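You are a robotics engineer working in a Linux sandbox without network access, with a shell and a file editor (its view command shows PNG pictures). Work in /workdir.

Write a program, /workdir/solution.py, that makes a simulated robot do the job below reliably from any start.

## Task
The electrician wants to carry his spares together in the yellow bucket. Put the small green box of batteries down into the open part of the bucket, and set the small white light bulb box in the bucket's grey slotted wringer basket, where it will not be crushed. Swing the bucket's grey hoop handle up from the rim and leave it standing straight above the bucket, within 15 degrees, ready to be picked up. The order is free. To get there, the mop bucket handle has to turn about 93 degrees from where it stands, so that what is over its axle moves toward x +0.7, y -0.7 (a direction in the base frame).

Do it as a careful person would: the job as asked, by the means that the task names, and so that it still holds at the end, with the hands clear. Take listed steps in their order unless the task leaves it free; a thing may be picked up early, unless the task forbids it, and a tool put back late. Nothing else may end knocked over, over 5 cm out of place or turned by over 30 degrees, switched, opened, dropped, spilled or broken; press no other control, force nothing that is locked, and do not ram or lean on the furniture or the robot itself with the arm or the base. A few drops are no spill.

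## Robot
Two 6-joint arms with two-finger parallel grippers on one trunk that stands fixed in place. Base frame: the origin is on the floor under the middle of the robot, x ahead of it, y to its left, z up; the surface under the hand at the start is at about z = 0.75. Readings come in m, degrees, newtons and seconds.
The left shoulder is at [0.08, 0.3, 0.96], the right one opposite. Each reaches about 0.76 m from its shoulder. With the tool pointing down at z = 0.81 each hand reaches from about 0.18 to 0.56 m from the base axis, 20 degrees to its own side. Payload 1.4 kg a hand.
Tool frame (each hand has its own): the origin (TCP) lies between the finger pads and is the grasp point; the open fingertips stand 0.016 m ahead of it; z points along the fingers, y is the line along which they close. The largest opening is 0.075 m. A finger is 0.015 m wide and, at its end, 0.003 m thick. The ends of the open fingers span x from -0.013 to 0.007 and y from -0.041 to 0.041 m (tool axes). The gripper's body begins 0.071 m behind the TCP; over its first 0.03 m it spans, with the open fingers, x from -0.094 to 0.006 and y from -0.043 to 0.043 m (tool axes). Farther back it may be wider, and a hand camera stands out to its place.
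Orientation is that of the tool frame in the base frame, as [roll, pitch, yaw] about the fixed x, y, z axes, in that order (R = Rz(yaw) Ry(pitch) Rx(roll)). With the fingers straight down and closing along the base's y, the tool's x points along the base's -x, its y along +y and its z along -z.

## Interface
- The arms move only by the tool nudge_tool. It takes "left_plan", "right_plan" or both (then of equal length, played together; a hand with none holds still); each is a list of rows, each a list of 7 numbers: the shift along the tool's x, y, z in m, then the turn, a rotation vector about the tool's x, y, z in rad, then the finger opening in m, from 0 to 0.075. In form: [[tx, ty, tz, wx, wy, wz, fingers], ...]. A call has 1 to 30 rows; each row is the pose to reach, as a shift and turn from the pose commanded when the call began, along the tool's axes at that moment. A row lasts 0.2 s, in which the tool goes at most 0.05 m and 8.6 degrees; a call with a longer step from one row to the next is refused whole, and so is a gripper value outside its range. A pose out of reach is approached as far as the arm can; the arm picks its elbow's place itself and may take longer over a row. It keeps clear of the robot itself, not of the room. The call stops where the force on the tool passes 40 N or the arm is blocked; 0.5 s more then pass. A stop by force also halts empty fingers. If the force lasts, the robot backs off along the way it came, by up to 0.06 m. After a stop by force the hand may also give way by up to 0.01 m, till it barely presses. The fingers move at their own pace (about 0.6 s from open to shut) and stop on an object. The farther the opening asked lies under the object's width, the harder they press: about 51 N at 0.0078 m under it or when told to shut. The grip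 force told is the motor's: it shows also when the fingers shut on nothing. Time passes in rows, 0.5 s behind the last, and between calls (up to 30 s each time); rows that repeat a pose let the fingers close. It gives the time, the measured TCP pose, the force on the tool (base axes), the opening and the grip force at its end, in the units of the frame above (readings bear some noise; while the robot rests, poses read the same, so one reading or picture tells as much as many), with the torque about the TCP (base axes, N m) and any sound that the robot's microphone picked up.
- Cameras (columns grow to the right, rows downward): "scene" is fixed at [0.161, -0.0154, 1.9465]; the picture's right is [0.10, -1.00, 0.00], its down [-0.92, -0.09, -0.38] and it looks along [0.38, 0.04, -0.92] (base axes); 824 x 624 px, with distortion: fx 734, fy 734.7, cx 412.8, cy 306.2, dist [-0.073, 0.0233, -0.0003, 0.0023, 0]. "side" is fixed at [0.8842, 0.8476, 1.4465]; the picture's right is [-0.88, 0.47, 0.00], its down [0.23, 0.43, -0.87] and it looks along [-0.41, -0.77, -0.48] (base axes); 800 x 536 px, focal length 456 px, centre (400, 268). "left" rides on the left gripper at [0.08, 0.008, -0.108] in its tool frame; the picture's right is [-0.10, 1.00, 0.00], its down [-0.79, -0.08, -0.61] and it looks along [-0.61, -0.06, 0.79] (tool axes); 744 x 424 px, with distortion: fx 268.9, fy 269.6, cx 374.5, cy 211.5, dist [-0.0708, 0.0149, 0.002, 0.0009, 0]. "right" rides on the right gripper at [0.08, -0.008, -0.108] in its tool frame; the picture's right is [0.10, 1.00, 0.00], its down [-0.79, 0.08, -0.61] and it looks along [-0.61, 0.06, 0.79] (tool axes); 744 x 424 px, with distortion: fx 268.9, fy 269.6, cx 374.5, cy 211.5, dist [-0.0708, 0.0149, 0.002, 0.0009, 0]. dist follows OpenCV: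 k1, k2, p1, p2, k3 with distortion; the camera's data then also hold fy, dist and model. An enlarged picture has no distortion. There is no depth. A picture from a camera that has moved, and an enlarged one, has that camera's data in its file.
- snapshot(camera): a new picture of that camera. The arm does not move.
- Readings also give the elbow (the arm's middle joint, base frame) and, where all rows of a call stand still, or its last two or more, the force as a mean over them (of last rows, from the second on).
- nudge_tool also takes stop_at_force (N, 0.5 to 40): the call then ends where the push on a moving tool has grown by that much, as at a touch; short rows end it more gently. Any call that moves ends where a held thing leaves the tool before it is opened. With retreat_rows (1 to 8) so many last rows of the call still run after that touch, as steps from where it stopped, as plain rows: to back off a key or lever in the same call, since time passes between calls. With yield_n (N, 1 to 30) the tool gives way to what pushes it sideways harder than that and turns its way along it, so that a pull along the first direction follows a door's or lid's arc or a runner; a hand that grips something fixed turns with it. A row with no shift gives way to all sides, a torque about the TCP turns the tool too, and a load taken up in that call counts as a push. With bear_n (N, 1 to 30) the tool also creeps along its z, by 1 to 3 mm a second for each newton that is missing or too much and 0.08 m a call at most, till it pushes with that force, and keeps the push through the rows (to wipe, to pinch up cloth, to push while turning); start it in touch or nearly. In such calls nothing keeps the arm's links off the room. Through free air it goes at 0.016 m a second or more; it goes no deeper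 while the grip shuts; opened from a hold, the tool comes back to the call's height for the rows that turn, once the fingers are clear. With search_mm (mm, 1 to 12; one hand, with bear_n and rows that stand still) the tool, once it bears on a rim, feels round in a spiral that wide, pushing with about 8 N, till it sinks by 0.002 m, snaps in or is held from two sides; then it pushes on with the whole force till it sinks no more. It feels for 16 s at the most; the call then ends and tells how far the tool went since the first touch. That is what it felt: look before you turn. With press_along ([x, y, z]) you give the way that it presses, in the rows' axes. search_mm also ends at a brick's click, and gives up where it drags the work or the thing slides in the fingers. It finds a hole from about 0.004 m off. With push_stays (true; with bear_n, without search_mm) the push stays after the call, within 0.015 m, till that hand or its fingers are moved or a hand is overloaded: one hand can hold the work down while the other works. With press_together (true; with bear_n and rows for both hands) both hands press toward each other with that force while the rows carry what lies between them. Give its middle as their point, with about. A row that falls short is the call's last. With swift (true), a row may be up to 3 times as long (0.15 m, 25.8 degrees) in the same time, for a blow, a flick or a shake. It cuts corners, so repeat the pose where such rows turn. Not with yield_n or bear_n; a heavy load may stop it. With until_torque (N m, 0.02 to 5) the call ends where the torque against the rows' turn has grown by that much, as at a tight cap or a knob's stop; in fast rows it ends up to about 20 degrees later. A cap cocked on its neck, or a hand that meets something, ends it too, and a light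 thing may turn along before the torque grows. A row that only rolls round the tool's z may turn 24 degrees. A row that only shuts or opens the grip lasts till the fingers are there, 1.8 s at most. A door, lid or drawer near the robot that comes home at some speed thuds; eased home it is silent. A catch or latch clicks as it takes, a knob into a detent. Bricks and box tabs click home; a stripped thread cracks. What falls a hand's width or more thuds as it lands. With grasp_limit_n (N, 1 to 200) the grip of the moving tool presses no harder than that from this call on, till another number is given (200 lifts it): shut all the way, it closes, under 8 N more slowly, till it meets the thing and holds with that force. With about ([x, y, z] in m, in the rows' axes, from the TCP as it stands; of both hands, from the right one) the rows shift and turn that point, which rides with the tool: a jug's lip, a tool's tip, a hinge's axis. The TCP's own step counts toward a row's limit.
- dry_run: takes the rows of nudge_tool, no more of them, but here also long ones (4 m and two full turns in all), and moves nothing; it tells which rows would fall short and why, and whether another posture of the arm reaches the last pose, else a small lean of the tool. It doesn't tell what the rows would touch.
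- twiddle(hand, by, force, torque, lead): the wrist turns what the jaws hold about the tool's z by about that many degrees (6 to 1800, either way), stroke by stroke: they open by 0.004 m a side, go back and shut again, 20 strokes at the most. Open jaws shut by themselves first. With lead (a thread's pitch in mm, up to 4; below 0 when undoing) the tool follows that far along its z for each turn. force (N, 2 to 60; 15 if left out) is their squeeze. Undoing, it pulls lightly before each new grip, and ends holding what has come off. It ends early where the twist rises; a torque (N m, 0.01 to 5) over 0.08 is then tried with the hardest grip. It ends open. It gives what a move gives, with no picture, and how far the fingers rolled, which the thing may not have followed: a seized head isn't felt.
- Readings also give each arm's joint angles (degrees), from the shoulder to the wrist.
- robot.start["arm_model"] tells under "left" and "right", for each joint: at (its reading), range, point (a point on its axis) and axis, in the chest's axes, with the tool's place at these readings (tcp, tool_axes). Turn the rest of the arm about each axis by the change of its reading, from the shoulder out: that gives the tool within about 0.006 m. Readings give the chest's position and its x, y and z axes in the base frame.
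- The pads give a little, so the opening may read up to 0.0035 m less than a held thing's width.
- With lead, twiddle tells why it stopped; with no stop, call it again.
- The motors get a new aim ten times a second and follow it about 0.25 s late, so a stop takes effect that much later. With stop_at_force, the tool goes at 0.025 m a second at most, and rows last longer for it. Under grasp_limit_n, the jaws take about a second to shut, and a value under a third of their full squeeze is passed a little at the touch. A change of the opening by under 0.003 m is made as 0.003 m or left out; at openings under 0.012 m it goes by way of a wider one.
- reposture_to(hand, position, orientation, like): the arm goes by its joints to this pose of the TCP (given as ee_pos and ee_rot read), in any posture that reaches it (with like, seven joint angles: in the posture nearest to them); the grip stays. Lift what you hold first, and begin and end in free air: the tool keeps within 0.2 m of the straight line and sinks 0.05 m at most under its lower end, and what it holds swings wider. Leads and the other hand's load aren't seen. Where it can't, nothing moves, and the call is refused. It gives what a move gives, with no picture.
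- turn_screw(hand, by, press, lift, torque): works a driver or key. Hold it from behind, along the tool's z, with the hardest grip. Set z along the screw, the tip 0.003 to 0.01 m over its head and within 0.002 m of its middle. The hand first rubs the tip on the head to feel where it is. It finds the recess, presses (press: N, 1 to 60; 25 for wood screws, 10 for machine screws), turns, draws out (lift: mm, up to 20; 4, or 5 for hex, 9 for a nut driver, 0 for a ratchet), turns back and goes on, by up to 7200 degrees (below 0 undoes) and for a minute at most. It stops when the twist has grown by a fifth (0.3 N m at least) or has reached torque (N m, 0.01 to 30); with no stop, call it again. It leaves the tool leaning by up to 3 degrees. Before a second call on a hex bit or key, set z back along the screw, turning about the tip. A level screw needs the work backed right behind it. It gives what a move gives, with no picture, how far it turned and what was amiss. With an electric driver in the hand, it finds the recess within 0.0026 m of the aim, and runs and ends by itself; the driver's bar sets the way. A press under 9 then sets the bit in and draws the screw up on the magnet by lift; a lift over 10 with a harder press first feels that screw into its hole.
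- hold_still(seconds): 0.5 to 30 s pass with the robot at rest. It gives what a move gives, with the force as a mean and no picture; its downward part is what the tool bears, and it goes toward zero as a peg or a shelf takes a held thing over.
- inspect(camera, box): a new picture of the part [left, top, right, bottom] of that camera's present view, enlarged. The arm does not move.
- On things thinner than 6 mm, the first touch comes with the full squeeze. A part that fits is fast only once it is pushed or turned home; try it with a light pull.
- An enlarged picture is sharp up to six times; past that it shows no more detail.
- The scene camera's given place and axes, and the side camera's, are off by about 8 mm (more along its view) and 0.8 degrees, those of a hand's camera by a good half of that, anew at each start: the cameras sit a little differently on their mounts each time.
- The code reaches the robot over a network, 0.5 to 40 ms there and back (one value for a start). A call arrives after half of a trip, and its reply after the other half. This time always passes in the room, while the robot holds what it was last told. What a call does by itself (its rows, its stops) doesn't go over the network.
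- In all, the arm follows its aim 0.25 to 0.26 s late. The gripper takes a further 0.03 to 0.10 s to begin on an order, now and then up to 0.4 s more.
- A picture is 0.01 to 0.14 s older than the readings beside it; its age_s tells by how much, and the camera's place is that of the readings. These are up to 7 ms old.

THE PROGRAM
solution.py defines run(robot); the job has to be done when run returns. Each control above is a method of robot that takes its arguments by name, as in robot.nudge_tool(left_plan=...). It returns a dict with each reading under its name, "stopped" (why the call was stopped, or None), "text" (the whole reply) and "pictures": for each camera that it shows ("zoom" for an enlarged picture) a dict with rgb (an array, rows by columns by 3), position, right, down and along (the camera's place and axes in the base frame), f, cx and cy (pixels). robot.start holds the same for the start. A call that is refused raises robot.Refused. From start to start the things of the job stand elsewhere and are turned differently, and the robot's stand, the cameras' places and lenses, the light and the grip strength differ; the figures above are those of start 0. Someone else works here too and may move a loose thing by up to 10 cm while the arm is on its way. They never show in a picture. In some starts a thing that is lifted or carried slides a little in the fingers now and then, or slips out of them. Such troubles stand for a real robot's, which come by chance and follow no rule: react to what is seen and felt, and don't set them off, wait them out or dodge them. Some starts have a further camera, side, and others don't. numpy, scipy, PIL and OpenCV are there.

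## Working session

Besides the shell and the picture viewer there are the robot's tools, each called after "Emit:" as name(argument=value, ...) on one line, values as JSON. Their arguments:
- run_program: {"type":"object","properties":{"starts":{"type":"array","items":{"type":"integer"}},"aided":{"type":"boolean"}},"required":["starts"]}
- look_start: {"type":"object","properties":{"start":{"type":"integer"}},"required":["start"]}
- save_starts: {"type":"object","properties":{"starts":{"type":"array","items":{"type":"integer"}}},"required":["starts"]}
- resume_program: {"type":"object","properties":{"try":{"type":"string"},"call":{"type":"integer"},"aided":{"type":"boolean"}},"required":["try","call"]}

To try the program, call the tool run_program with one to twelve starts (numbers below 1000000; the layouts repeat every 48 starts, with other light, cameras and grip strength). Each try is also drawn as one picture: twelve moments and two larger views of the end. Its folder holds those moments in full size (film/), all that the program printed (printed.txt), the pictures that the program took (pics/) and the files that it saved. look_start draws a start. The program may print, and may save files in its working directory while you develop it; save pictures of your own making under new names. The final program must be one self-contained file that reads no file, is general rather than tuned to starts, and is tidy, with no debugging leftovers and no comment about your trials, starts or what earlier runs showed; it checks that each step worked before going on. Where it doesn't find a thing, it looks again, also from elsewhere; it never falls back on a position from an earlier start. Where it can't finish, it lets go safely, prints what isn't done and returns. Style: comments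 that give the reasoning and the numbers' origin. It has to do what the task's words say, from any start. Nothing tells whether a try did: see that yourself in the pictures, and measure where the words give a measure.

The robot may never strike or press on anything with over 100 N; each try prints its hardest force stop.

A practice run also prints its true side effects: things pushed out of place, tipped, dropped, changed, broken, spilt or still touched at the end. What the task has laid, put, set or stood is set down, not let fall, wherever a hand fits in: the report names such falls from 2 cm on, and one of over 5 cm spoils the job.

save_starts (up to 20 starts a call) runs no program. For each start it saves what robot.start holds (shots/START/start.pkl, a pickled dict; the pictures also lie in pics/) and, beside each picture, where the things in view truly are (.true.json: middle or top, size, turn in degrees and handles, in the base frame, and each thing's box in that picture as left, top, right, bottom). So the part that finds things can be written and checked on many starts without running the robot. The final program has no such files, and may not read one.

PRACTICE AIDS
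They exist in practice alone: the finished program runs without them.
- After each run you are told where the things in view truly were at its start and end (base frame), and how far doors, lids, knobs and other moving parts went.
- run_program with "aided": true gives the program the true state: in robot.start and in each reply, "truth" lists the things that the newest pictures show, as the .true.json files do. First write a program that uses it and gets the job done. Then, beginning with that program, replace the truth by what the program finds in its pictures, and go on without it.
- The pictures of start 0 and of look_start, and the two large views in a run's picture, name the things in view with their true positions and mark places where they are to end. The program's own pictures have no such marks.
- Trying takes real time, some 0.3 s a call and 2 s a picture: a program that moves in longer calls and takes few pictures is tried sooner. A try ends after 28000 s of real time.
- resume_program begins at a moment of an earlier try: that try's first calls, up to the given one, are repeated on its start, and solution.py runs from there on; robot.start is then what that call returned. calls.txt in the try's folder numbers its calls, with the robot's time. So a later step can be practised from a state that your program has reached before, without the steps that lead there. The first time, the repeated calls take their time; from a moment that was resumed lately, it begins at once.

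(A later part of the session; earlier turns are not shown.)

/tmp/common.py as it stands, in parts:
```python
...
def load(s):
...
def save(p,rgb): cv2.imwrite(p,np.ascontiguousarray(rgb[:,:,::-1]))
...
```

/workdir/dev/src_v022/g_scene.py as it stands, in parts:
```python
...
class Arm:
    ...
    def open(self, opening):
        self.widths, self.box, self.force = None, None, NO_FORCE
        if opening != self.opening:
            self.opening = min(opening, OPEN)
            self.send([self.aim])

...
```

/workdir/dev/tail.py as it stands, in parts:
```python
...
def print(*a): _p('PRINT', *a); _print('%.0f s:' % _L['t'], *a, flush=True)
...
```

Emit:
run_program(starts=[145,149,152,156,158,161,165,168,171,174,179,183], aided=true)

```text
start 145: the program ran to its end; ended at 260 s after 129 calls; force stops 0; side effects: none; picture: runs/022_start145/film.png
truly, at the start (base frame, m): battery box middle [0.791, 0.309, 0.78], turned -30.0 degrees; mop bucket middle [0.613, -0.059, 0.895], turned -135.0 degrees; bulb box middle [0.349, -0.186, 0.8], turned 45.0 degrees; mop bucket top [0.567, -0.105, 0.907], turned -135.0 degrees; mop bucket handle middle [0.547, 0.006, 0.991], turned to 93.0 degrees (shut 93.0, open -93.0); tea flask middle [0.544, -0.279, 0.862], turned 53.0 degrees; flask cap middle [0.544, -0.279, 0.966], turned 53.0 degrees; checked napkin middle [0.384, -0.47, 0.75], its own corners [[0.437, -0.604, 0.751], [0.517, -0.423, 0.751], [0.335, -0.342, 0.751], [0.256, -0.523, 0.751]], 100% lying open; mug middle [0.656, -0.531, 0.796], turned 83.0 degrees; seeded roll middle [0.755, -0.068, 0.775]
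truly, at the end (base frame, m): battery box middle [0.609, 0.003, 0.794], turned -24.0 degrees; mop bucket middle [0.596, -0.054, 0.895], turned -135.0 degrees; bulb box middle [0.55, -0.101, 0.957], turned 28.0 degrees; mop bucket handle middle [0.595, -0.054, 1.089], turned to 0.6 degrees (shut 93.0, open -93.0); flask cap middle [0.544, -0.279, 0.966], turned 53.0 degrees; tea flask middle [0.544, -0.279, 0.862], turned 53.0 degrees; checked napkin middle [0.384, -0.47, 0.75], its own corners [[0.437, -0.604, 0.751], [0.517, -0.423, 0.751], [0.335, -0.342, 0.751], [0.256, -0.523, 0.751]], 100% lying open; mug middle [0.656, -0.531, 0.796], turned 83.0 degrees
truly, parts that move: mop bucket handle turns from 93 (shut) to -93 (open) degrees: 93 at the start, 0.6 to 93 on the way, 0.6 at the end
120 s: Trouble with putting the battery box in the bucket: the left hand lost its hold.
260 s: Done: both boxes are in the bucket and its hoop stands upright.
260 s: real time 1376 s, cpu 40 s

start 149: the program ran to its end; ended at 257 s after 126 calls; force stops 0; side effects: none; picture: runs/022_start149/film.png
truly, at the start (base frame, m): battery box middle [0.711, 0.244, 0.78], turned -61.0 degrees; mop bucket middle [0.577, -0.095, 0.895], turned -135.0 degrees; bulb box middle [0.314, -0.222, 0.8], turned 45.0 degrees; mop bucket top [0.531, -0.14, 0.907], turned -135.0 degrees; mop bucket handle middle [0.512, -0.029, 0.991], turned to 93.0 degrees (shut 93.0, open -93.0); tea flask middle [0.509, -0.315, 0.862], turned 53.0 degrees; flask cap middle [0.509, -0.315, 0.966], turned 53.0 degrees; checked napkin middle [0.349, -0.506, 0.75], its own corners [[0.402, -0.639, 0.751], [0.481, -0.458, 0.751], [0.3, -0.378, 0.751], [0.221, -0.559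, 0.751]], 100% lying open; mug middle [0.62, -0.567, 0.796], turned 83.0 degrees
truly, at the end (base frame, m): battery box middle [0.57, -0.026, 0.794], turned -22.0 degrees; mop bucket middle [0.562, -0.086, 0.895], turned -135.0 degrees; bulb box middle [0.517, -0.134, 0.957], turned 24.0 degrees; mop bucket handle middle [0.559, -0.084, 1.089], turned to 1.9 degrees (shut 93.0, open -93.0); flask cap middle [0.509, -0.315, 0.966], turned 53.0 degrees; tea flask middle [0.509, -0.315, 0.862], turned 53.0 degrees; checked napkin middle [0.349, -0.506, 0.75], its own corners [[0.402, -0.639, 0.751], [0.481, -0.458, 0.751], [0.3, -0.378, 0.751], [0.221, -0.559, 0.751]], 100% lying open; mug middle [0.62, -0.567, 0.796], turned 83.0 degrees
truly, parts that move: mop bucket handle turns from 93 (shut) to -93 (open) degrees: 93 at the start, 1.9 to 93 on the way, 1.9 at the end
257 s: Done: both boxes are in the bucket and its hoop stands upright.
257 s: real time 1372 s, cpu 41 s

start 152: the program ran to its end; ended at 265 s after 137 calls; force stops 0; side effects: none; picture: runs/022_start152/film.png
truly, at the start (base frame, m): battery box middle [0.771, 0.404, 0.78], turned 161.0 degrees; mop bucket middle [0.613, 0.012, 0.895], turned -135.0 degrees; bulb box middle [0.349, -0.116, 0.8], turned 45.0 degrees; mop bucket top [0.567, -0.034, 0.907], turned -135.0 degrees; mop bucket handle middle [0.547, 0.077, 0.991], turned to 93.0 degrees (shut 93.0, open -93.0); checked napkin middle [0.384, -0.4, 0.75], its own corners [[0.437, -0.533, 0.751], [0.517, -0.352, 0.751], [0.335, -0.272, 0.751], [0.256, -0.453, 0.751]], 100% lying open; tea flask middle [0.544, -0.209, 0.862], turned 53.0 degrees; flask cap middle [0.544, -0.209, 0.966],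 turned 53.0 degrees; mug middle [0.656, -0.46, 0.796], turned 83.0 degrees
truly, at the end (base frame, m): battery box middle [0.602, 0.077, 0.794], turned 143.0 degrees; mop bucket middle [0.602, 0.017, 0.895], turned -135.0 degrees; bulb box middle [0.562, -0.03, 0.957], turned 32.0 degrees; mop bucket handle middle [0.601, 0.019, 1.089], turned to 1.3 degrees (shut 93.0, open -93.0); flask cap middle [0.544, -0.209, 0.966], turned 53.0 degrees; checked napkin middle [0.384, -0.4, 0.75], its own corners [[0.437, -0.533, 0.751], [0.517, -0.352, 0.751], [0.335, -0.272, 0.751], [0.256, -0.453, 0.751]], 100% lying open; tea flask middle [0.544, -0.209, 0.862], turned 53.0 degrees; mug middle [0.656, -0.46, 0.796], turned 83.0 degrees
truly, parts that move: mop bucket handle turns from 93 (shut) to -93 (open) degrees: 93 at the start, 1.3 to 93 on the way, 1.3 at the end
265 s: Done: both boxes are in the bucket and its hoop stands upright.
265 s: real time 1470 s, cpu 37 s

start 156: the program ran to its end; ended at 260 s after 129 calls; force stops 0; side effects: none; picture: runs/022_start156/film.png
truly, at the start (base frame, m): battery box middle [0.763, 0.368, 0.78], turned 25.0 degrees; mop bucket middle [0.577, -0.024, 0.895], turned -135.0 degrees; bulb box middle [0.314, -0.151, 0.8], turned 45.0 degrees; mop bucket top [0.531, -0.07, 0.907], turned -135.0 degrees; mop bucket handle middle [0.512, 0.042, 0.991], turned to 93.0 degrees (shut 93.0, open -93.0); checked napkin middle [0.349, -0.435, 0.75], its own corners [[0.402, -0.568, 0.751], [0.481, -0.388, 0.751], [0.3, -0.307, 0.751], [0.221, -0.488, 0.751]], 100% lying open; tea flask middle [0.509, -0.244, 0.862], turned 53.0 degrees; flask cap middle [0.509, -0.244, 0.966], turned 53.0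 degrees; mug middle [0.62, -0.496, 0.796], turned 83.0 degrees
truly, at the end (base frame, m): battery box middle [0.562, 0.045, 0.794], turned -15.0 degrees; mop bucket middle [0.562, -0.02, 0.895], turned -135.0 degrees; bulb box middle [0.521, -0.069, 0.957], turned 31.0 degrees; mop bucket handle middle [0.562, -0.02, 1.089], turned to 0.2 degrees (shut 93.0, open -93.0); flask cap middle [0.509, -0.244, 0.966], turned 53.0 degrees; tea flask middle [0.509, -0.244, 0.862], turned 53.0 degrees; checked napkin middle [0.349, -0.435, 0.75], its own corners [[0.402, -0.568, 0.751], [0.481, -0.388, 0.751], [0.3, -0.307, 0.751], [0.221, -0.488, 0.751]], 100% lying open; mug middle [0.62, -0.496, 0.796], turned 83.0 degrees
truly, parts that move: mop bucket handle turns from 93 (shut) to -93 (open) degrees: 93 at the start, 0.2 to 93 on the way, 0.2 at the end
260 s: Done: both boxes are in the bucket and its hoop stands upright.
260 s: real time 1400 s, cpu 45 s

start 158: the program ran to its end; ended at 272 s after 132 calls; force stops 0; side effects: none; picture: runs/022_start158/film.png
truly, at the start (base frame, m): battery box middle [0.786, 0.391, 0.78], turned -47.0 degrees; mop bucket middle [0.577, -0.024, 0.895], turned -135.0 degrees; bulb box middle [0.314, -0.151, 0.8], turned 45.0 degrees; mop bucket top [0.531, -0.07, 0.907], turned -135.0 degrees; mop bucket handle middle [0.512, 0.042, 0.991], turned to 93.0 degrees (shut 93.0, open -93.0); checked napkin middle [0.349, -0.435, 0.75], its own corners [[0.402, -0.568, 0.751], [0.481, -0.388, 0.751], [0.3, -0.307, 0.751], [0.221, -0.488, 0.751]], 100% lying open; tea flask middle [0.509, -0.244, 0.862], turned 53.0 degrees; flask cap middle [0.509, -0.244, 0.966], turned 53.0 degrees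; mug middle [0.62, -0.496, 0.796], turned 83.0 degrees
truly, at the end (base frame, m): battery box middle [0.573, 0.05, 0.794], turned -39.0 degrees; mop bucket middle [0.557, -0.01, 0.895], turned -137.0 degrees; bulb box middle [0.514, -0.057, 0.957], turned 28.0 degrees; mop bucket handle middle [0.556, -0.008, 1.089], turned to 1.1 degrees (shut 93.0, open -93.0); flask cap middle [0.509, -0.244, 0.966], turned 53.0 degrees; tea flask middle [0.509, -0.244, 0.862], turned 53.0 degrees; checked napkin middle [0.349, -0.435, 0.75], its own corners [[0.402, -0.568, 0.751], [0.481, -0.388, 0.751], [0.3, -0.307, 0.751], [0.221, -0.488, 0.751]], 100% lying open; mug middle [0.62, -0.496, 0.796], turned 83.0 degrees
truly, parts that move: mop bucket handle turns from 93 (shut) to -93 (open) degrees: 93 at the start, 1.1 to 93 on the way, 1.1 at the end
272 s: Done: both boxes are in the bucket and its hoop stands upright.
272 s: real time 1392 s, cpu 45 s

start 161: the program ran to its end; ended at 268 s after 135 calls; force stops 0; side effects: none; picture: runs/022_start161/film.png
truly, at the start (base frame, m): battery box middle [0.752, 0.361, 0.78], turned 65.0 degrees; mop bucket middle [0.613, 0.012, 0.895], turned -135.0 degrees; bulb box middle [0.349, -0.116, 0.8], turned 45.0 degrees; mop bucket top [0.567, -0.034, 0.907], turned -135.0 degrees; mop bucket handle middle [0.547, 0.077, 0.991], turned to 93.0 degrees (shut 93.0, open -93.0); checked napkin middle [0.384, -0.4, 0.75], its own corners [[0.437, -0.533, 0.751], [0.517, -0.352, 0.751], [0.335, -0.272, 0.751], [0.256, -0.453, 0.751]], 100% lying open; tea flask middle [0.544, -0.209, 0.862], turned 53.0 degrees; flask cap middle [0.544, -0.209, 0.966], turned 53.0 degrees; mug middle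 [0.656, -0.46, 0.796], turned 83.0 degrees
truly, at the end (base frame, m): battery box middle [0.602, 0.076, 0.794], turned -28.0 degrees; mop bucket middle [0.595, 0.015, 0.895], turned -136.0 degrees; bulb box middle [0.549, -0.031, 0.957], turned 30.0 degrees; mop bucket handle middle [0.593, 0.017, 1.089], turned to 1.1 degrees (shut 93.0, open -93.0); flask cap middle [0.544, -0.209, 0.966], turned 53.0 degrees; checked napkin middle [0.384, -0.4, 0.75], its own corners [[0.437, -0.533, 0.751], [0.517, -0.352, 0.751], [0.335, -0.272, 0.751], [0.256, -0.453, 0.751]], 100% lying open; tea flask middle [0.544, -0.209, 0.862], turned 53.0 degrees; mug middle [0.656, -0.46, 0.796], turned 83.0 degrees
truly, parts that move: mop bucket handle turns from 93 (shut) to -93 (open) degrees: 93 at the start, 1.1 to 93 on the way, 1.1 at the end
268 s: Done: both boxes are in the bucket and its hoop stands upright.
268 s: real time 1445 s, cpu 35 s

start 165: the program ran to its end; ended at 275 s after 138 calls; force stops 0; side effects: none; picture: runs/022_start165/film.png
truly, at the start (base frame, m): battery box middle [0.775, 0.38, 0.78], turned -50.0 degrees; mop bucket middle [0.577, -0.024, 0.895], turned -135.0 degrees; bulb box middle [0.314, -0.151, 0.8], turned 45.0 degrees; mop bucket top [0.531, -0.07, 0.907], turned -135.0 degrees; mop bucket handle middle [0.512, 0.042, 0.991], turned to 93.0 degrees (shut 93.0, open -93.0); checked napkin middle [0.349, -0.435, 0.75], its own corners [[0.402, -0.568, 0.751], [0.481, -0.388, 0.751], [0.3, -0.307, 0.751], [0.221, -0.488, 0.751]], 100% lying open; tea flask middle [0.509, -0.244, 0.862], turned 53.0 degrees; flask cap middle [0.509, -0.244, 0.966], turned 53.0 degrees; mug middle [0.62, -0.496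, 0.796], turned 83.0 degrees
truly, at the end (base frame, m): battery box middle [0.57, 0.041, 0.794], turned -48.0 degrees; mop bucket middle [0.562, -0.019, 0.895], turned -135.0 degrees; bulb box middle [0.515, -0.063, 0.957], turned 29.0 degrees; mop bucket handle middle [0.56, -0.017, 1.089], turned to 1.2 degrees (shut 93.0, open -93.0); flask cap middle [0.509, -0.244, 0.966], turned 53.0 degrees; tea flask middle [0.509, -0.244, 0.862], turned 53.0 degrees; checked napkin middle [0.349, -0.435, 0.75], its own corners [[0.402, -0.568, 0.751], [0.481, -0.388, 0.751], [0.3, -0.307, 0.751], [0.221, -0.488, 0.751]], 100% lying open; mug middle [0.62, -0.496, 0.796], turned 83.0 degrees
truly, parts that move: mop bucket handle turns from 93 (shut) to -93 (open) degrees: 93 at the start, 1.2 to 93 on the way, 1.2 at the end
275 s: Done: both boxes are in the bucket and its hoop stands upright.
275 s: real time 1450 s, cpu 41 s

start 168: the program ran to its end; ended at 249 s after 124 calls; force stops 0; side effects: none; picture: runs/022_start168/film.png
truly, at the start (base frame, m): battery box middle [0.693, 0.272, 0.78], turned 157.0 degrees; mop bucket middle [0.542, -0.059, 0.895], turned -135.0 degrees; bulb box middle [0.278, -0.186, 0.8], turned 45.0 degrees; mop bucket top [0.496, -0.105, 0.907], turned -135.0 degrees; mop bucket handle middle [0.476, 0.006, 0.991], turned to 93.0 degrees (shut 93.0, open -93.0); tea flask middle [0.473, -0.279, 0.862], turned 53.0 degrees; flask cap middle [0.473, -0.279, 0.966], turned 53.0 degrees; checked napkin middle [0.314, -0.47, 0.75], its own corners [[0.367, -0.604, 0.751], [0.446, -0.423, 0.751], [0.264, -0.342, 0.751], [0.185, -0.523, 0.751]], 100% lying open; mug middle [0.585, -0.531, 0.796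], turned 83.0 degrees; snag list pad middle [0.786, 0.136, 0.753], turned 137.0 degrees
truly, at the end (base frame, m): battery box middle [0.544, 0.008, 0.794], turned 164.0 degrees; mop bucket middle [0.53, -0.05, 0.895], turned -134.0 degrees; bulb box middle [0.49, -0.097, 0.957], turned 26.0 degrees; mop bucket handle middle [0.53, -0.05, 1.089], turned to -0.0 degrees (shut 93.0, open -93.0); flask cap middle [0.473, -0.279, 0.966], turned 53.0 degrees; tea flask middle [0.473, -0.279, 0.862], turned 53.0 degrees; checked napkin middle [0.314, -0.47, 0.75], its own corners [[0.367, -0.604, 0.751], [0.446, -0.423, 0.751], [0.264, -0.342, 0.751], [0.185, -0.523, 0.751]], 100% lying open; mug middle [0.585, -0.531, 0.796], turned 83.0 degrees
truly, parts that move: mop bucket handle turns from 93 (shut) to -93 (open) degrees: 93 at the start, -0 to 93 on the way, -0 at the end
249 s: Done: both boxes are in the bucket and its hoop stands upright.
249 s: real time 1339 s, cpu 40 s

start 171: the program ran to its end; ended at 251 s after 128 calls; force stops 0; side effects: none; picture: runs/022_start171/film.png
truly, at the start (base frame, m): battery box middle [0.777, 0.313, 0.78], turned 32.0 degrees; mop bucket middle [0.577, -0.095, 0.895], turned -135.0 degrees; bulb box middle [0.314, -0.222, 0.8], turned 45.0 degrees; mop bucket top [0.531, -0.14, 0.907], turned -135.0 degrees; mop bucket handle middle [0.512, -0.029, 0.991], turned to 93.0 degrees (shut 93.0, open -93.0); tea flask middle [0.509, -0.315, 0.862], turned 53.0 degrees; flask cap middle [0.509, -0.315, 0.966], turned 53.0 degrees; checked napkin middle [0.349, -0.506, 0.75], its own corners [[0.402, -0.639, 0.751], [0.481, -0.458, 0.751], [0.3, -0.378, 0.751], [0.221, -0.559, 0.751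]], 100% lying open; mug middle [0.62, -0.567, 0.796], turned 83.0 degrees
truly, at the end (base frame, m): battery box middle [0.572, -0.027, 0.794], turned -70.0 degrees; mop bucket middle [0.566, -0.088, 0.895], turned -135.0 degrees; bulb box middle [0.523, -0.135, 0.957], turned 21.0 degrees; mop bucket handle middle [0.564, -0.086, 1.089], turned to 1.5 degrees (shut 93.0, open -93.0); flask cap middle [0.509, -0.315, 0.966], turned 53.0 degrees; tea flask middle [0.509, -0.315, 0.862], turned 53.0 degrees; checked napkin middle [0.349, -0.506, 0.75], its own corners [[0.402, -0.639, 0.751], [0.481, -0.458, 0.751], [0.3, -0.378, 0.751], [0.221, -0.559, 0.751]], 100% lying open; mug middle [0.62, -0.567, 0.796], turned 83.0 degrees
truly, parts that move: mop bucket handle turns from 93 (shut) to -93 (open) degrees: 93 at the start, 1.5 to 93 on the way, 1.5 at the end
252 s: Done: both boxes are in the bucket and its hoop stands upright.
252 s: real time 1385 s, cpu 33 s

start 174: the program ran to its end; ended at 239 s after 123 calls; force stops 0; side effects: none; picture: runs/022_start174/film.png
truly, at the start (base frame, m): battery box middle [0.696, 0.259, 0.78], turned 11.0 degrees; mop bucket middle [0.577, -0.024, 0.895], turned -135.0 degrees; bulb box middle [0.314, -0.151, 0.8], turned 45.0 degrees; mop bucket top [0.531, -0.07, 0.907], turned -135.0 degrees; mop bucket handle middle [0.512, 0.042, 0.991], turned to 93.0 degrees (shut 93.0, open -93.0); checked napkin middle [0.349, -0.435, 0.75], its own corners [[0.402, -0.568, 0.751], [0.481, -0.388, 0.751], [0.3, -0.307, 0.751], [0.221, -0.488, 0.751]], 100% lying open; tea flask middle [0.509, -0.244, 0.862], turned 53.0 degrees; flask cap middle [0.509, -0.244, 0.966], turned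 53.0 degrees; mug middle [0.62, -0.496, 0.796], turned 83.0 degrees
truly, at the end (base frame, m): battery box middle [0.575, 0.045, 0.794], turned -33.0 degrees; mop bucket middle [0.564, -0.017, 0.895], turned -136.0 degrees; bulb box middle [0.523, -0.06, 0.957], turned 30.0 degrees; mop bucket handle middle [0.562, -0.015, 1.089], turned to 2.0 degrees (shut 93.0, open -93.0); flask cap middle [0.509, -0.244, 0.966], turned 53.0 degrees; tea flask middle [0.509, -0.244, 0.862], turned 53.0 degrees; checked napkin middle [0.349, -0.435, 0.75], its own corners [[0.402, -0.568, 0.751], [0.481, -0.388, 0.751], [0.3, -0.307, 0.751], [0.221, -0.488, 0.751]], 100% lying open; mug middle [0.62, -0.496, 0.796], turned 83.0 degrees
truly, parts that move: mop bucket handle turns from 93 (shut) to -93 (open) degrees: 93 at the start, 2 to 93 on the way, 2 at the end
239 s: Done: both boxes are in the bucket and its hoop stands upright.
239 s: real time 1321 s, cpu 33 s

start 179: the program ran to its end; ended at 274 s after 136 calls; force stops 0; side effects: none; picture: runs/022_start179/film.png
truly, at the start (base frame, m): battery box middle [0.762, 0.3, 0.78], turned 119.0 degrees; mop bucket middle [0.577, -0.095, 0.895], turned -135.0 degrees; bulb box middle [0.314, -0.222, 0.8], turned 45.0 degrees; mop bucket top [0.531, -0.14, 0.907], turned -135.0 degrees; mop bucket handle middle [0.512, -0.029, 0.991], turned to 93.0 degrees (shut 93.0, open -93.0); tea flask middle [0.509, -0.315, 0.862], turned 53.0 degrees; flask cap middle [0.509, -0.315, 0.966], turned 53.0 degrees; checked napkin middle [0.349, -0.506, 0.75], its own corners [[0.402, -0.639, 0.751], [0.481, -0.458, 0.751], [0.3, -0.378, 0.751], [0.221, -0.559, 0.751]], 100% lying open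; mug middle [0.62, -0.567, 0.796], turned 83.0 degrees
truly, at the end (base frame, m): battery box middle [0.574, -0.025, 0.794], turned 148.0 degrees; mop bucket middle [0.564, -0.088, 0.895], turned -136.0 degrees; bulb box middle [0.519, -0.131, 0.957], turned 23.0 degrees; mop bucket handle middle [0.562, -0.086, 1.089], turned to 1.1 degrees (shut 93.0, open -93.0); flask cap middle [0.509, -0.315, 0.966], turned 53.0 degrees; tea flask middle [0.509, -0.315, 0.862], turned 53.0 degrees; checked napkin middle [0.349, -0.506, 0.75], its own corners [[0.402, -0.639, 0.751], [0.481, -0.458, 0.751], [0.3, -0.378, 0.751], [0.221, -0.559, 0.751]], 100% lying open; mug middle [0.62, -0.567, 0.796], turned 83.0 degrees
truly, parts that move: mop bucket handle turns from 93 (shut) to -93 (open) degrees: 93 at the start, 1.1 to 93 on the way, 1.1 at the end
274 s: Done: both boxes are in the bucket and its hoop stands upright.
274 s: real time 1388 s, cpu 38 s

start 183: the program ran to its end; ended at 275 s after 139 calls; force stops 0; side effects: none; picture: runs/022_start183/film.png
truly, at the start (base frame, m): battery box middle [0.728, 0.327, 0.78], turned -109.0 degrees; mop bucket middle [0.577, -0.024, 0.895], turned -135.0 degrees; bulb box middle [0.314, -0.151, 0.8], turned 45.0 degrees; mop bucket top [0.531, -0.07, 0.907], turned -135.0 degrees; mop bucket handle middle [0.512, 0.042, 0.991], turned to 93.0 degrees (shut 93.0, open -93.0); checked napkin middle [0.349, -0.435, 0.75], its own corners [[0.402, -0.568, 0.751], [0.481, -0.388, 0.751], [0.3, -0.307, 0.751], [0.221, -0.488, 0.751]], 100% lying open; tea flask middle [0.509, -0.244, 0.862], turned 53.0 degrees; flask cap middle [0.509, -0.244, 0.966], turned 53.0 degrees; mug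 middle [0.62, -0.496, 0.796], turned 83.0 degrees
truly, at the end (base frame, m): battery box middle [0.567, 0.037, 0.794], turned 154.0 degrees; mop bucket middle [0.557, -0.024, 0.895], turned -135.0 degrees; bulb box middle [0.511, -0.071, 0.957], turned 27.0 degrees; mop bucket handle middle [0.557, -0.024, 1.089], turned to 0.4 degrees (shut 93.0, open -93.0); flask cap middle [0.509, -0.244, 0.966], turned 53.0 degrees; tea flask middle [0.509, -0.244, 0.862], turned 53.0 degrees; checked napkin middle [0.349, -0.435, 0.75], its own corners [[0.402, -0.568, 0.751], [0.481, -0.388, 0.751], [0.3, -0.307, 0.751], [0.221, -0.488, 0.751]], 100% lying open; mug middle [0.62, -0.496, 0.796], turned 83.0 degrees
truly, parts that move: mop bucket handle turns from 93 (shut) to -93 (open) degrees: 93 at the start, 0.4 to 93 on the way, 0.4 at the end
275 s: Done: both boxes are in the bucket and its hoop stands upright.
275 s: real time 1422 s, cpu 34 s
```

```bash
cd /workdir; grep -n "PRINT Trouble" -B8 -A12 runs/022_start145/trace.txt | cut -c1-230 | head -30; for d in runs/022_*; do echo $d $(grep -c " twist R" $d/trace.txt) $(grep -c " push R" $d/trace.txt) $(grep -c " lift R" $d/trace.txt) $(grep "descent clearance" $d/trace.txt | awk '{print $5}' | tr '\n' ' ') $(grep -c "measure_bucket False" $d/trace.txt) $(grep -c "close_up None" $d/trace.txt) $(grep "HOOP" $d/trace.txt | tail -1 | cut -c14-); done
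```

```text
74- 106.1 #54      measure_bucket True 0.89 [ 0.6098 -0.0721 73.1673] true ([0.612, -0.072], 74.0, 0, 93.0) L [ 0.1  0.3 -0.1  2.1  1.2 -0.5] R [ 1.4 -0.2  0.2  0.9  3.3 -4.5]
75- 109.6 #55      follow l err [  4.  -16.2   1.6] 4.9deg sag [-7. 16.  1.] q [ 25.  16.  98.   4. 120.  20.] F [5.9, -2.1, -0.3] w 0.0101 f [0.  0.  0.2]
76- 109.6 #56      measure_bucket True 0.86 [ 0.5877 -0.0376 85.6008] true ([0.588, -0.038], 86.0, 0, 93.0) L [ 0.1  0.3 -0.1  2.1  1.2 -0.5] R [ 1.4 -0.2  0.2  0.9  3.3 -4.5]
77- 113.1 #57      follow l err [  5.8 -19.9   1.6] 6.2deg sag [-9. 21. -0.] q [ 33.   9. 104.  16. 138.  38.] F [5.0, -4.2, -0.2] w 0.0099 f [0.  0.  0.2]
78- 113.1 #58      measure_bucket True 0.86 [  0.5639  -0.0266 100.0236] true ([0.563, -0.027], 101.0, 0, 93.0) L [ 0.1  0.3 -0.1  2.1  1.2 -0.5] R [ 1.4 -0.2  0.3  0.9  3.3 -4.5]
79- 117.2 #60     relax l err [-0.3 -1.4  0.9] 0.3deg sag [ 0.  1. -1.] q [ 36.   9. 101.  32. 148.  52.] F [0.6, -0.4, 0.0] w 0.0067 f [0. 0. 0.]
80- 118.4 #61     open 0.055
81- 120.1 #62     follow l err [-0.   0.5 -2.3] 0.5deg sag [-1. -0.  9.] q [ 40.   8.  90.  49. 150.  57.] F [-0.8, 5.2, -4.2] w 0.0547 f [0. 0. 0.]
82: 120.1 #62   PRINT Trouble with putting the battery box in the bucket: the left hand lost its hold.
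83- 120.1 #62   find_bucket 
84- 123.3 #63    follow l err [-0.2  0.4 -0.5] 0.1deg sag [-1. -0.  2.] q [-25. -10.  90.  50.  90.   0.] F [2.6, 1.0, 2.8] w 0.0547 f [0. 0. 0.]
85- 123.3 #64    measure_bucket True 0.92 [  0.5568   0.0017 109.7835] true ([0.558, 0.0], 110.0, 0, 93.0) L [ 0.2  0.3 -0.1  2.1  1.2 -0.5] R [ 1.4 -0.2  0.3  0.9  3.3 -4.5]
86- 123.3 #64   HOOP seen 87.0 true 93.0
87- 123.3 #64   stow_battery 
88- 123.3 #64    pick 
89- 126.4 #65     open 0.075
90- 130.5 #66     follow l err [ 2.2 -0.1  0.7] 0.5deg sag [-3. -2. -9.] q [-1. 54. 56. 25. 90.  0.] F [-15.0, 0.2, -0.6] w 0.0747 f [ 0.  0. -0.]
91- 130.5 #67     close_up [0.7872 0.3128 0.7779] yaw 150.4 up [-0.   -0.01  1.  ] like 0.71 believed [0.7878 0.3105 0.7792] like 0.49 true ([0.791, 0.309, 0.78], -30.0, 0)
92- 130.5 #67     handle battery box
93- 132.8 #68      follow l err [-2.4  0.7 -2.6] 0.5deg sag [ -1.   1. -10.] q [ -9.  59.  68.  -1.  68. -15.] F [-2.8, -1.0, 1.6] w 0.0747 f [0.  0.  0.1]
94- 132.8 #69      close_up [0.7281 0.2689 0.7785] yaw 146.8 up [-0.01 -0.    1.  ] like 0.79 believed [0.7872 0.3128 0.7779] like 0.06 true ([0.732, 0.264, 0.78], -35.0, 0)
runs/022_start145 0 0 2 0.0219 0.0076 0 0 HOOP seen -1.5 true 0.6
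runs/022_start149 0 0 2 0.0212 0.0073 0 0 HOOP seen 1.5 true 1.9
runs/022_start152 0 0 2 0.0226 0.0059 0 0 HOOP seen -4.5 true 1.3
runs/022_start156 0 0 2 0.0204 0.0066 0 0 HOOP seen 0.0 true 0.2
runs/022_start158 1 0 2 0.0216 0.0069 0 0 HOOP seen -1.5 true 1.1
runs/022_start161 1 0 2 0.0216 0.0073 0 0 HOOP seen -3.0 true 1.1
runs/022_start165 1 0 2 0.0209 0.0069 0 0 HOOP seen -3.0 true 1.2
runs/022_start168 0 0 2 0.0195 0.0071 0 0 HOOP seen -1.5 true -0.0
runs/022_start171 0 0 2 0.0213 0.0075 0 0 HOOP seen -1.5 true 1.5
runs/022_start174 0 0 2 0.0218 0.0072 0 0 HOOP seen -1.5 true 2.0
runs/022_start179 1 0 2 0.0206 0.0072 0 0 HOOP seen -3.0 true 1.1
runs/022_start183 1 0 2 0.0215 0.0076 0 0 HOOP seen -1.5 true 0.4
```

View /workdir/runs/022_start145/film.png

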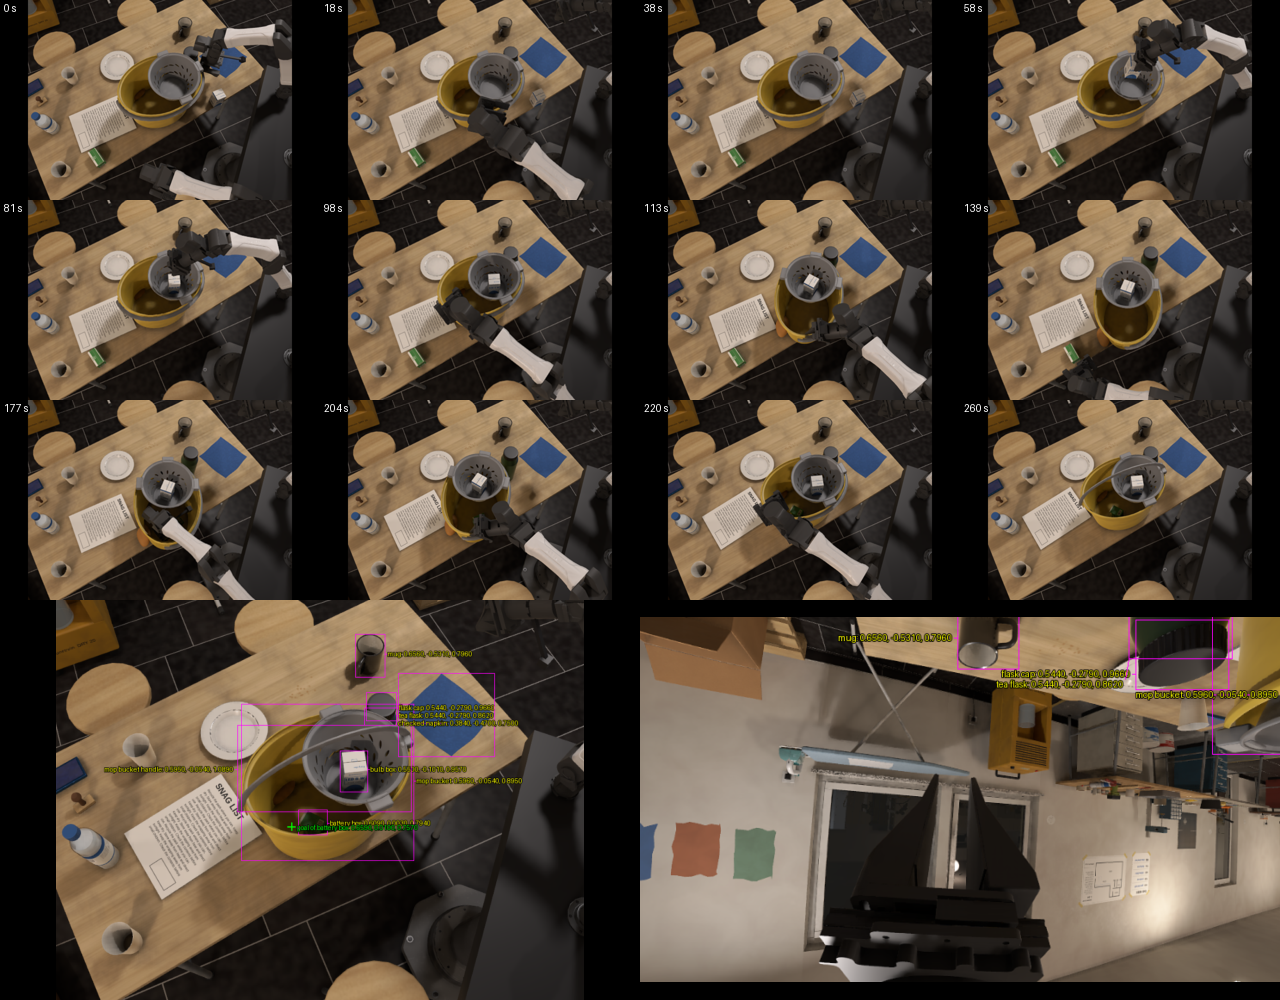

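```bash
cd /workdir; python - <<'EOF'
import json,glob
for f in ('shots/1/pics/000_scene.true.json',):
    j=json.load(open(f))
    print([k for k in j])
    for t in j['things']:
        if 'bucket' in t['name'] or 'goal' in t['name'] or 'box' in t['name']: print(t)
EOF
python - <<'EOF'
from PIL import Image
im=Image.open('/workdir/runs/022_start145/film.png').crop((220,680,500,880)).resize((1400,1000),Image.LANCZOS); im.save('/tmp/a.png')
EOF
ls runs/022_start145/film; sed -n 60,278p dev/src/b_vision.py
```

```text
['time_s', 'things']
{'name': 'battery box', 'centre': [0.791, 0.309, 0.78], 'size': [0.08, 0.04, 0.06], 'yaw': -30.0, 'tilt': 0, 'foot_top_z': [0.75, 0.81], 'box': [236, 205, 287, 261]}
{'name': 'mop bucket', 'centre': [0.613, -0.059, 0.895], 'size': [0.376, 0.273, 0.29], 'yaw': -135.0, 'tilt': 0, 'foot_top_z': [0.75, 1.04], 'box': [346, 190, 575, 437]}
{'name': 'bulb box', 'centre': [0.349, -0.186, 0.8], 'size': [0.05, 0.05, 0.1], 'yaw': 45.0, 'tilt': 0, 'foot_top_z': [0.75, 0.85], 'box': [488, 491, 542, 545]}
{'name': 'mop bucket', 'top': [0.567, -0.105, 0.907], 'size': [0.091, 0.091], 'yaw': -135.0}
{'name': 'mop bucket handle', 'centre': [0.547, 0.006, 0.991], 'handles': [[0.512, 0.042, 0.989]], 'moves': 'turns', 'axis': [-0.71, -0.71, 0.0], 'pivot': [0.613, -0.059, 0.996], 'now': 93.0, 'shut_open': [93.0, -93.0], 'box': [338, 201, 555, 431]}
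00_0s.png
01_18s.png
02_38s.png
03_58s.png
04_81s.png
05_98s.png
06_113s.png
07_139s.png
08_177s.png
09_204s.png
10_220s.png
11_260s.png
        self.camera, self.fixed = camera, fixed
        self.colour = cv2.GaussianBlur(np.asarray(data["rgb"], np.float32), (0, 0), 1.0)
        self.size = self.colour.shape[:2]
        self.focal = np.array([data["f"], data.get("fy") or data["f"]])
        self.centre = np.array([data["cx"], data["cy"]])
        self.dist = np.zeros(5) if data.get("dist") is None else np.array(data["dist"], float)
        self.hidden = np.zeros(self.size, np.uint8)
        uv, normal = self.find_edges()
        self.plain = Edges(np.vstack([uv, uv]), np.vstack([normal, -normal]), self.size)
        # Yellow edges have their normals pointing out of the yellow.
        back, front = (yellowness(sample(self.colour, uv + d * normal)) for d in (-3, 3))
        keep = (np.maximum(back, front) > 0.17) & (np.minimum(back, front) < 0.21) & (np.abs(back - front) > 0.06)
        self.yellow = Edges(uv[keep], (normal * np.sign(back - front)[:, None])[keep], self.size)

    def find_edges(self):
        """Ridges of the colour gradient, placed between pixels by a parabola."""
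        gx, gy = (cv2.Sobel(self.colour, cv2.CV_32F, k, 1 - k, scale=1 / 8) for k in (1, 0))
        xx, yy, xy = (gx * gx).sum(2), (gy * gy).sum(2), (gx * gy).sum(2)
        strength = np.sqrt((xx + yy + np.hypot(xx - yy, 2 * xy)) / 2)
        # Most of a picture is flat, so the median gradient is its grain.
        row, col = np.nonzero(strength[3:-3, 3:-3] > max(1.5, 2 * np.median(strength)))
        row, col = row + 3, col + 3
        angle = 0.5 * np.arctan2(2 * xy[row, col], xx[row, col] - yy[row, col])
        uv, normal = np.stack([col, row], 1).astype(float), np.stack([np.cos(angle), np.sin(angle)], 1)
        low, mid, high = sample(strength, uv - normal), strength[row, col], sample(strength, uv + normal)
        k = (mid > low) & (mid >= high)
        return uv[k] + normal[k] * (0.5 * (low - high)[k] / (low + high - 2 * mid)[k])[:, None], normal[k]

    def distort(self, xy):
        k1, k2, p1, p2, k3 = self.dist
        x, y = xy[..., 0], xy[..., 1]
        r = x * x + y * y
        gain = 1 + r * (k1 + r * (k2 + r * k3))
        return np.stack([x * gain + 2 * p1 * x * y + p2 * (r + 2 * x * x),
                         y * gain + 2 * p2 * x * y + p1 * (r + 2 * y * y)], -1)

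    def project(self, points):
        """Pixels of points in the camera's frame."""
        xy = points[..., :2] / np.maximum(points[..., 2:], 0.005)
        return self.distort(xy.clip(-3, 3)) * self.focal + self.centre

    def rays(self, uv):
        """Directions in the camera's frame of the pixels uv."""
        xy = seen = (np.asarray(uv) - self.centre) / self.focal
        for _ in range(10):
            xy = xy + seen - self.distort(xy)
        return np.concatenate([xy, np.ones_like(xy[..., :1])], -1)

    def hide(self, points):
        """Marks what lies within these points of the camera's frame as covered."""
        cv2.fillConvexPoly(self.hidden, cv2.convexHull(self.project(points).astype(np.int32)), 1)

    def shows(self, uv):
        height, width = self.size
        col, row = np.moveaxis(uv.round().astype(int), -1, 0)
        inside = (col > 4) & (col < width - 5) & (row > 4) & (row < height - 5)
        return inside & (self.hidden[row.clip(0, height - 1), col.clip(0, width - 1)] == 0)


# ---------------------------------------------------------------- shapes

YELLOW, GREY, BAND = 1, 2, 3  # labels of faces: an outline runs where the label changes


def grid_faces(grid):
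    return np.stack([grid[:-1, :-1], grid[:-1, 1:], grid[1:, 1:], grid[1:, :-1]], 2).reshape(-1, 4, 3)


def patch(corners, n=6):
    """A four-cornered patch as n by n faces."""
    a, b, c, d = np.asarray(corners, float)
    s, t = np.meshgrid(*[np.linspace(0, 1, n + 1)] * 2)
    s, t = s[..., None], t[..., None]
    return grid_faces((1 - t) * (a + s * (b - a)) + t * (d + s * (c - d)))


def cuboid(low, high, n=6):
    """The six sides of a box, each as n by n faces."""
    corners = np.array([[x, y, z] for x in (low[0], high[0]) for y in (low[1], high[1]) for z in (low[2], high[2])])
    sides = ((0, 1, 3, 2), (4, 5, 7, 6), (0, 1, 5, 4), (2, 3, 7, 6), (0, 2, 6, 4), (1, 3, 7, 5))
    return [patch(corners[list(side)], n) for side in sides]


def swept(profile, centre=0.0, arc=360, n=48):
    """A profile of (half length, half width, height) swept round an oval."""
    a, b, z = np.asarray(profile, float).T[..., None]
    t = np.radians(np.linspace(0, arc, n + 1))
    return grid_faces(np.stack([centre + a * np.cos(t), b * np.sin(t), z + 0 * t], -1))


class Shape:
    """A rigid thing as small labelled faces, of which it tells the outline that a camera sees."""

    def __init__(self, parts):
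        self.faces = np.concatenate([faces for faces, _ in parts])
        self.labels = np.concatenate([np.full(len(faces), label) for faces, label in parts])
        start, end = self.faces.reshape(-1, 3), np.roll(self.faces, -1, 1).reshape(-1, 3)
        keys = np.column_stack([((start + end) / 2 + 1e-7).round(5), self.labels.repeat(4)])
        _, self.first, self.shared = np.unique(keys, axis=0, return_index=True, return_inverse=True)
        self.start, self.end = start[self.first], end[self.first]

    def draw(self, picture, view):
        """Which face each pixel shows (-1 for none), painted from far to near, and how far each face is."""
        points = apply(view, self.faces)
        corners = (16 * picture.project(points)).round().astype(np.int32)
        far = np.linalg.norm(points.mean(1), axis=1)
        image = np.full(picture.size, -1, np.int32)
        order = np.argsort(-far)
        for k in order[points[order, :, 2].min(1) > 0.005]:
            cv2.fillConvexPoly(image, corners[k], int(k), cv2.LINE_8, 4)
        return image, far

    def outline(self, picture, view):
        """Points of the visible outline, their normals in the picture, and which of them bound yellow."""
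        image, far = self.draw(picture, view)
        corners = picture.project(apply(view, self.faces))
        along = np.roll(corners, -1, 1) - corners
        outward = unit(along[..., ::-1] * [1, -1])
        outward *= np.sign((outward * (corners + along / 2 - corners.mean(1, keepdims=True))).sum(2, keepdims=True))
        # The faces at an edge lie on both sides of it within a surface, and on one side at an outline.
        normal = np.zeros((len(self.first), 2))
        np.add.at(normal, self.shared.ravel(), outward.reshape(-1, 2))
        length = np.linalg.norm(along, axis=2).ravel()[self.first].clip(0, 150)
        length *= (np.linalg.norm(normal, axis=1) > 0.5) & (apply(view, self.start)[:, 2] > 0.02)
        # One point every 4 pixels along those edges.
        at = np.interp(np.arange(2, length.sum() - 1, 4), np.r_[0, length.cumsum()], np.arange(len(length) + 1))
        edge = at.astype(int)
        points = self.start[edge] + (self.end - self.start)[edge] * (at % 1)[:, None]
        uv = picture.project(apply(view, points))
        keep = picture.shows(uv)
        points, uv, face, normal = points[keep], uv[keep], self.first[edge[keep]] // 4, unit(normal[edge[keep]])
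        inner, outer = (image[tuple((uv + d * normal).round().astype(int).T[::-1])] for d in (-1.5, 2.5))
        own, beyond = self.labels[face], np.where(outer < 0, 0, self.labels[outer])
        keep = ((inner >= 0) & (self.labels[inner] == own) & (far[inner] > far[face] - 0.06) & (beyond != own)
                & ((outer < 0) | (far[outer] > far[face] - 0.005)))
        normal[beyond == YELLOW] *= -1
        return points[keep], normal[keep], ((own == YELLOW) | (beyond == YELLOW))[keep]


def search(shape, picture, view, spread, rng):
    """The step of a shape's pose, of covariance spread, that lays its outline best on the edges.

    Random poses are drawn, and drawn again round the best of them, with an ever sharper measure.
    """
    points, normal, yellow = shape.outline(picture, view)
    if len(points) < 10:
        return np.zeros(6)
    k = rng.permutation(len(points))[:130]
    points, normal, yellow = points[k], normal[k], yellow[k]
    # Colour makes a yellow edge far less likely to be mistaken than a plain one.
    weights = np.where(yellow, 3.0, 1.0) / np.where(yellow, 3.0, 1.0).sum()
    values, vectors = np.linalg.eigh(spread)
    root = vectors * np.sqrt(values.clip(0))
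    draws = rng.normal(size=(3000, 6))
    for blur, scatter in ((7, 0.4), (5, 0.25), (3.5, 0.14), (2.5, 0.07), (2, 0)):
        steps = draws @ root.T
        moved = points @ Rotation.from_rotvec(steps[:, 3:]).as_matrix().transpose(0, 2, 1) + steps[:, None, :3]
        uv = picture.project(apply(view, moved))
        far = np.empty(uv.shape[:2])
        for edges, k in ((picture.yellow, yellow), (picture.plain, ~yellow)):
            if k.any():
                far[:, k] = edges.distance(uv[:, k], normal[k])
        merit = 1 / (1 + (far / blur) ** 2) @ weights - 0.003 * (draws ** 2).sum(1)
        best = draws[np.argsort(-merit)[:40]]
        draws = np.vstack([best, best.repeat(25, 0) + scatter * rng.normal(size=(1000, 6))])
    return root @ best[0]


def derivative(view_of, x):
    """How a shape's pose steps, in its own frame, with each of the unknowns x."""
    back = inverse(view_of(x))
    return np.stack([step_of(back @ view_of(x + 1e-5 * e)) for e in np.eye(len(x))], 1) / 1e-5


def offsets(picture, uv, normal, yellow, reach):
    out = np.empty(len(uv))
    for edges, k in ((picture.yellow, yellow), (picture.plain, ~yellow)):
        out[k] = edges.offset(uv[k], normal[k], reach)
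    return out


def fit(shape, picture, view_of, mean, cov, tries=2, wanted=0.0):
    """Fits unknowns x, on which the shape's pose view_of(x) before the camera depends, to the edges.

    mean and cov are what is known of x beforehand. Returns the share of the outline that
    then lies within 1.5 pixels of an edge, and the new mean and cov. The best of so many
    tries counts, and up to six more are made while its share is less than wanted.
    """
    rng = np.random.default_rng(0)
    start = derivative(view_of, mean)
    spread = start @ cov @ start.T
    prior = np.linalg.inv(cov)
    best = 0.0, mean, cov
    for made in range(tries + 6):
        if made >= tries and best[0] >= wanted:
            break
        step = search(shape, picture, view_of(mean), spread, rng)
        x = mean + cov @ start.T @ np.linalg.solve(spread + 1e-10 * np.eye(6), step)
        for k, reach in enumerate((8, 8, 6, 4, 4, 3, 3, 3)):
            view = view_of(x)
            if k % 2 == 0:
                points, normal, yellow = shape.outline(picture, view)
                slope = derivative(view_of, x)
            if len(points) < 20:
                break
            uv = picture.project(apply(view, points))
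            off = offsets(picture, uv, normal, yellow, reach)
            jac = np.stack([((picture.project(apply(view @ nudged(1e-5 * e), points)) - uv) * normal).sum(1)
                            for e in np.eye(6)], 1) @ slope / 1e-5
            # Neighbouring points err together: count the outline as 60 measures of reach / 4 pixels.
            weight = 60 / max(len(off), 60) / (reach / 4) ** 2 / (1 + (2.5 * off / reach) ** 2) ** 2 * (off < 99)
            information = jac.T @ (jac * weight[:, None]) + prior
            x = x + np.linalg.solve(information, jac.T @ (weight * off) - prior @ (x - mean))
        else:
            share = np.mean(np.abs(off) < 1.5)
            if share > best[0]:
                best = share, x, np.linalg.inv(information)
    return best
```

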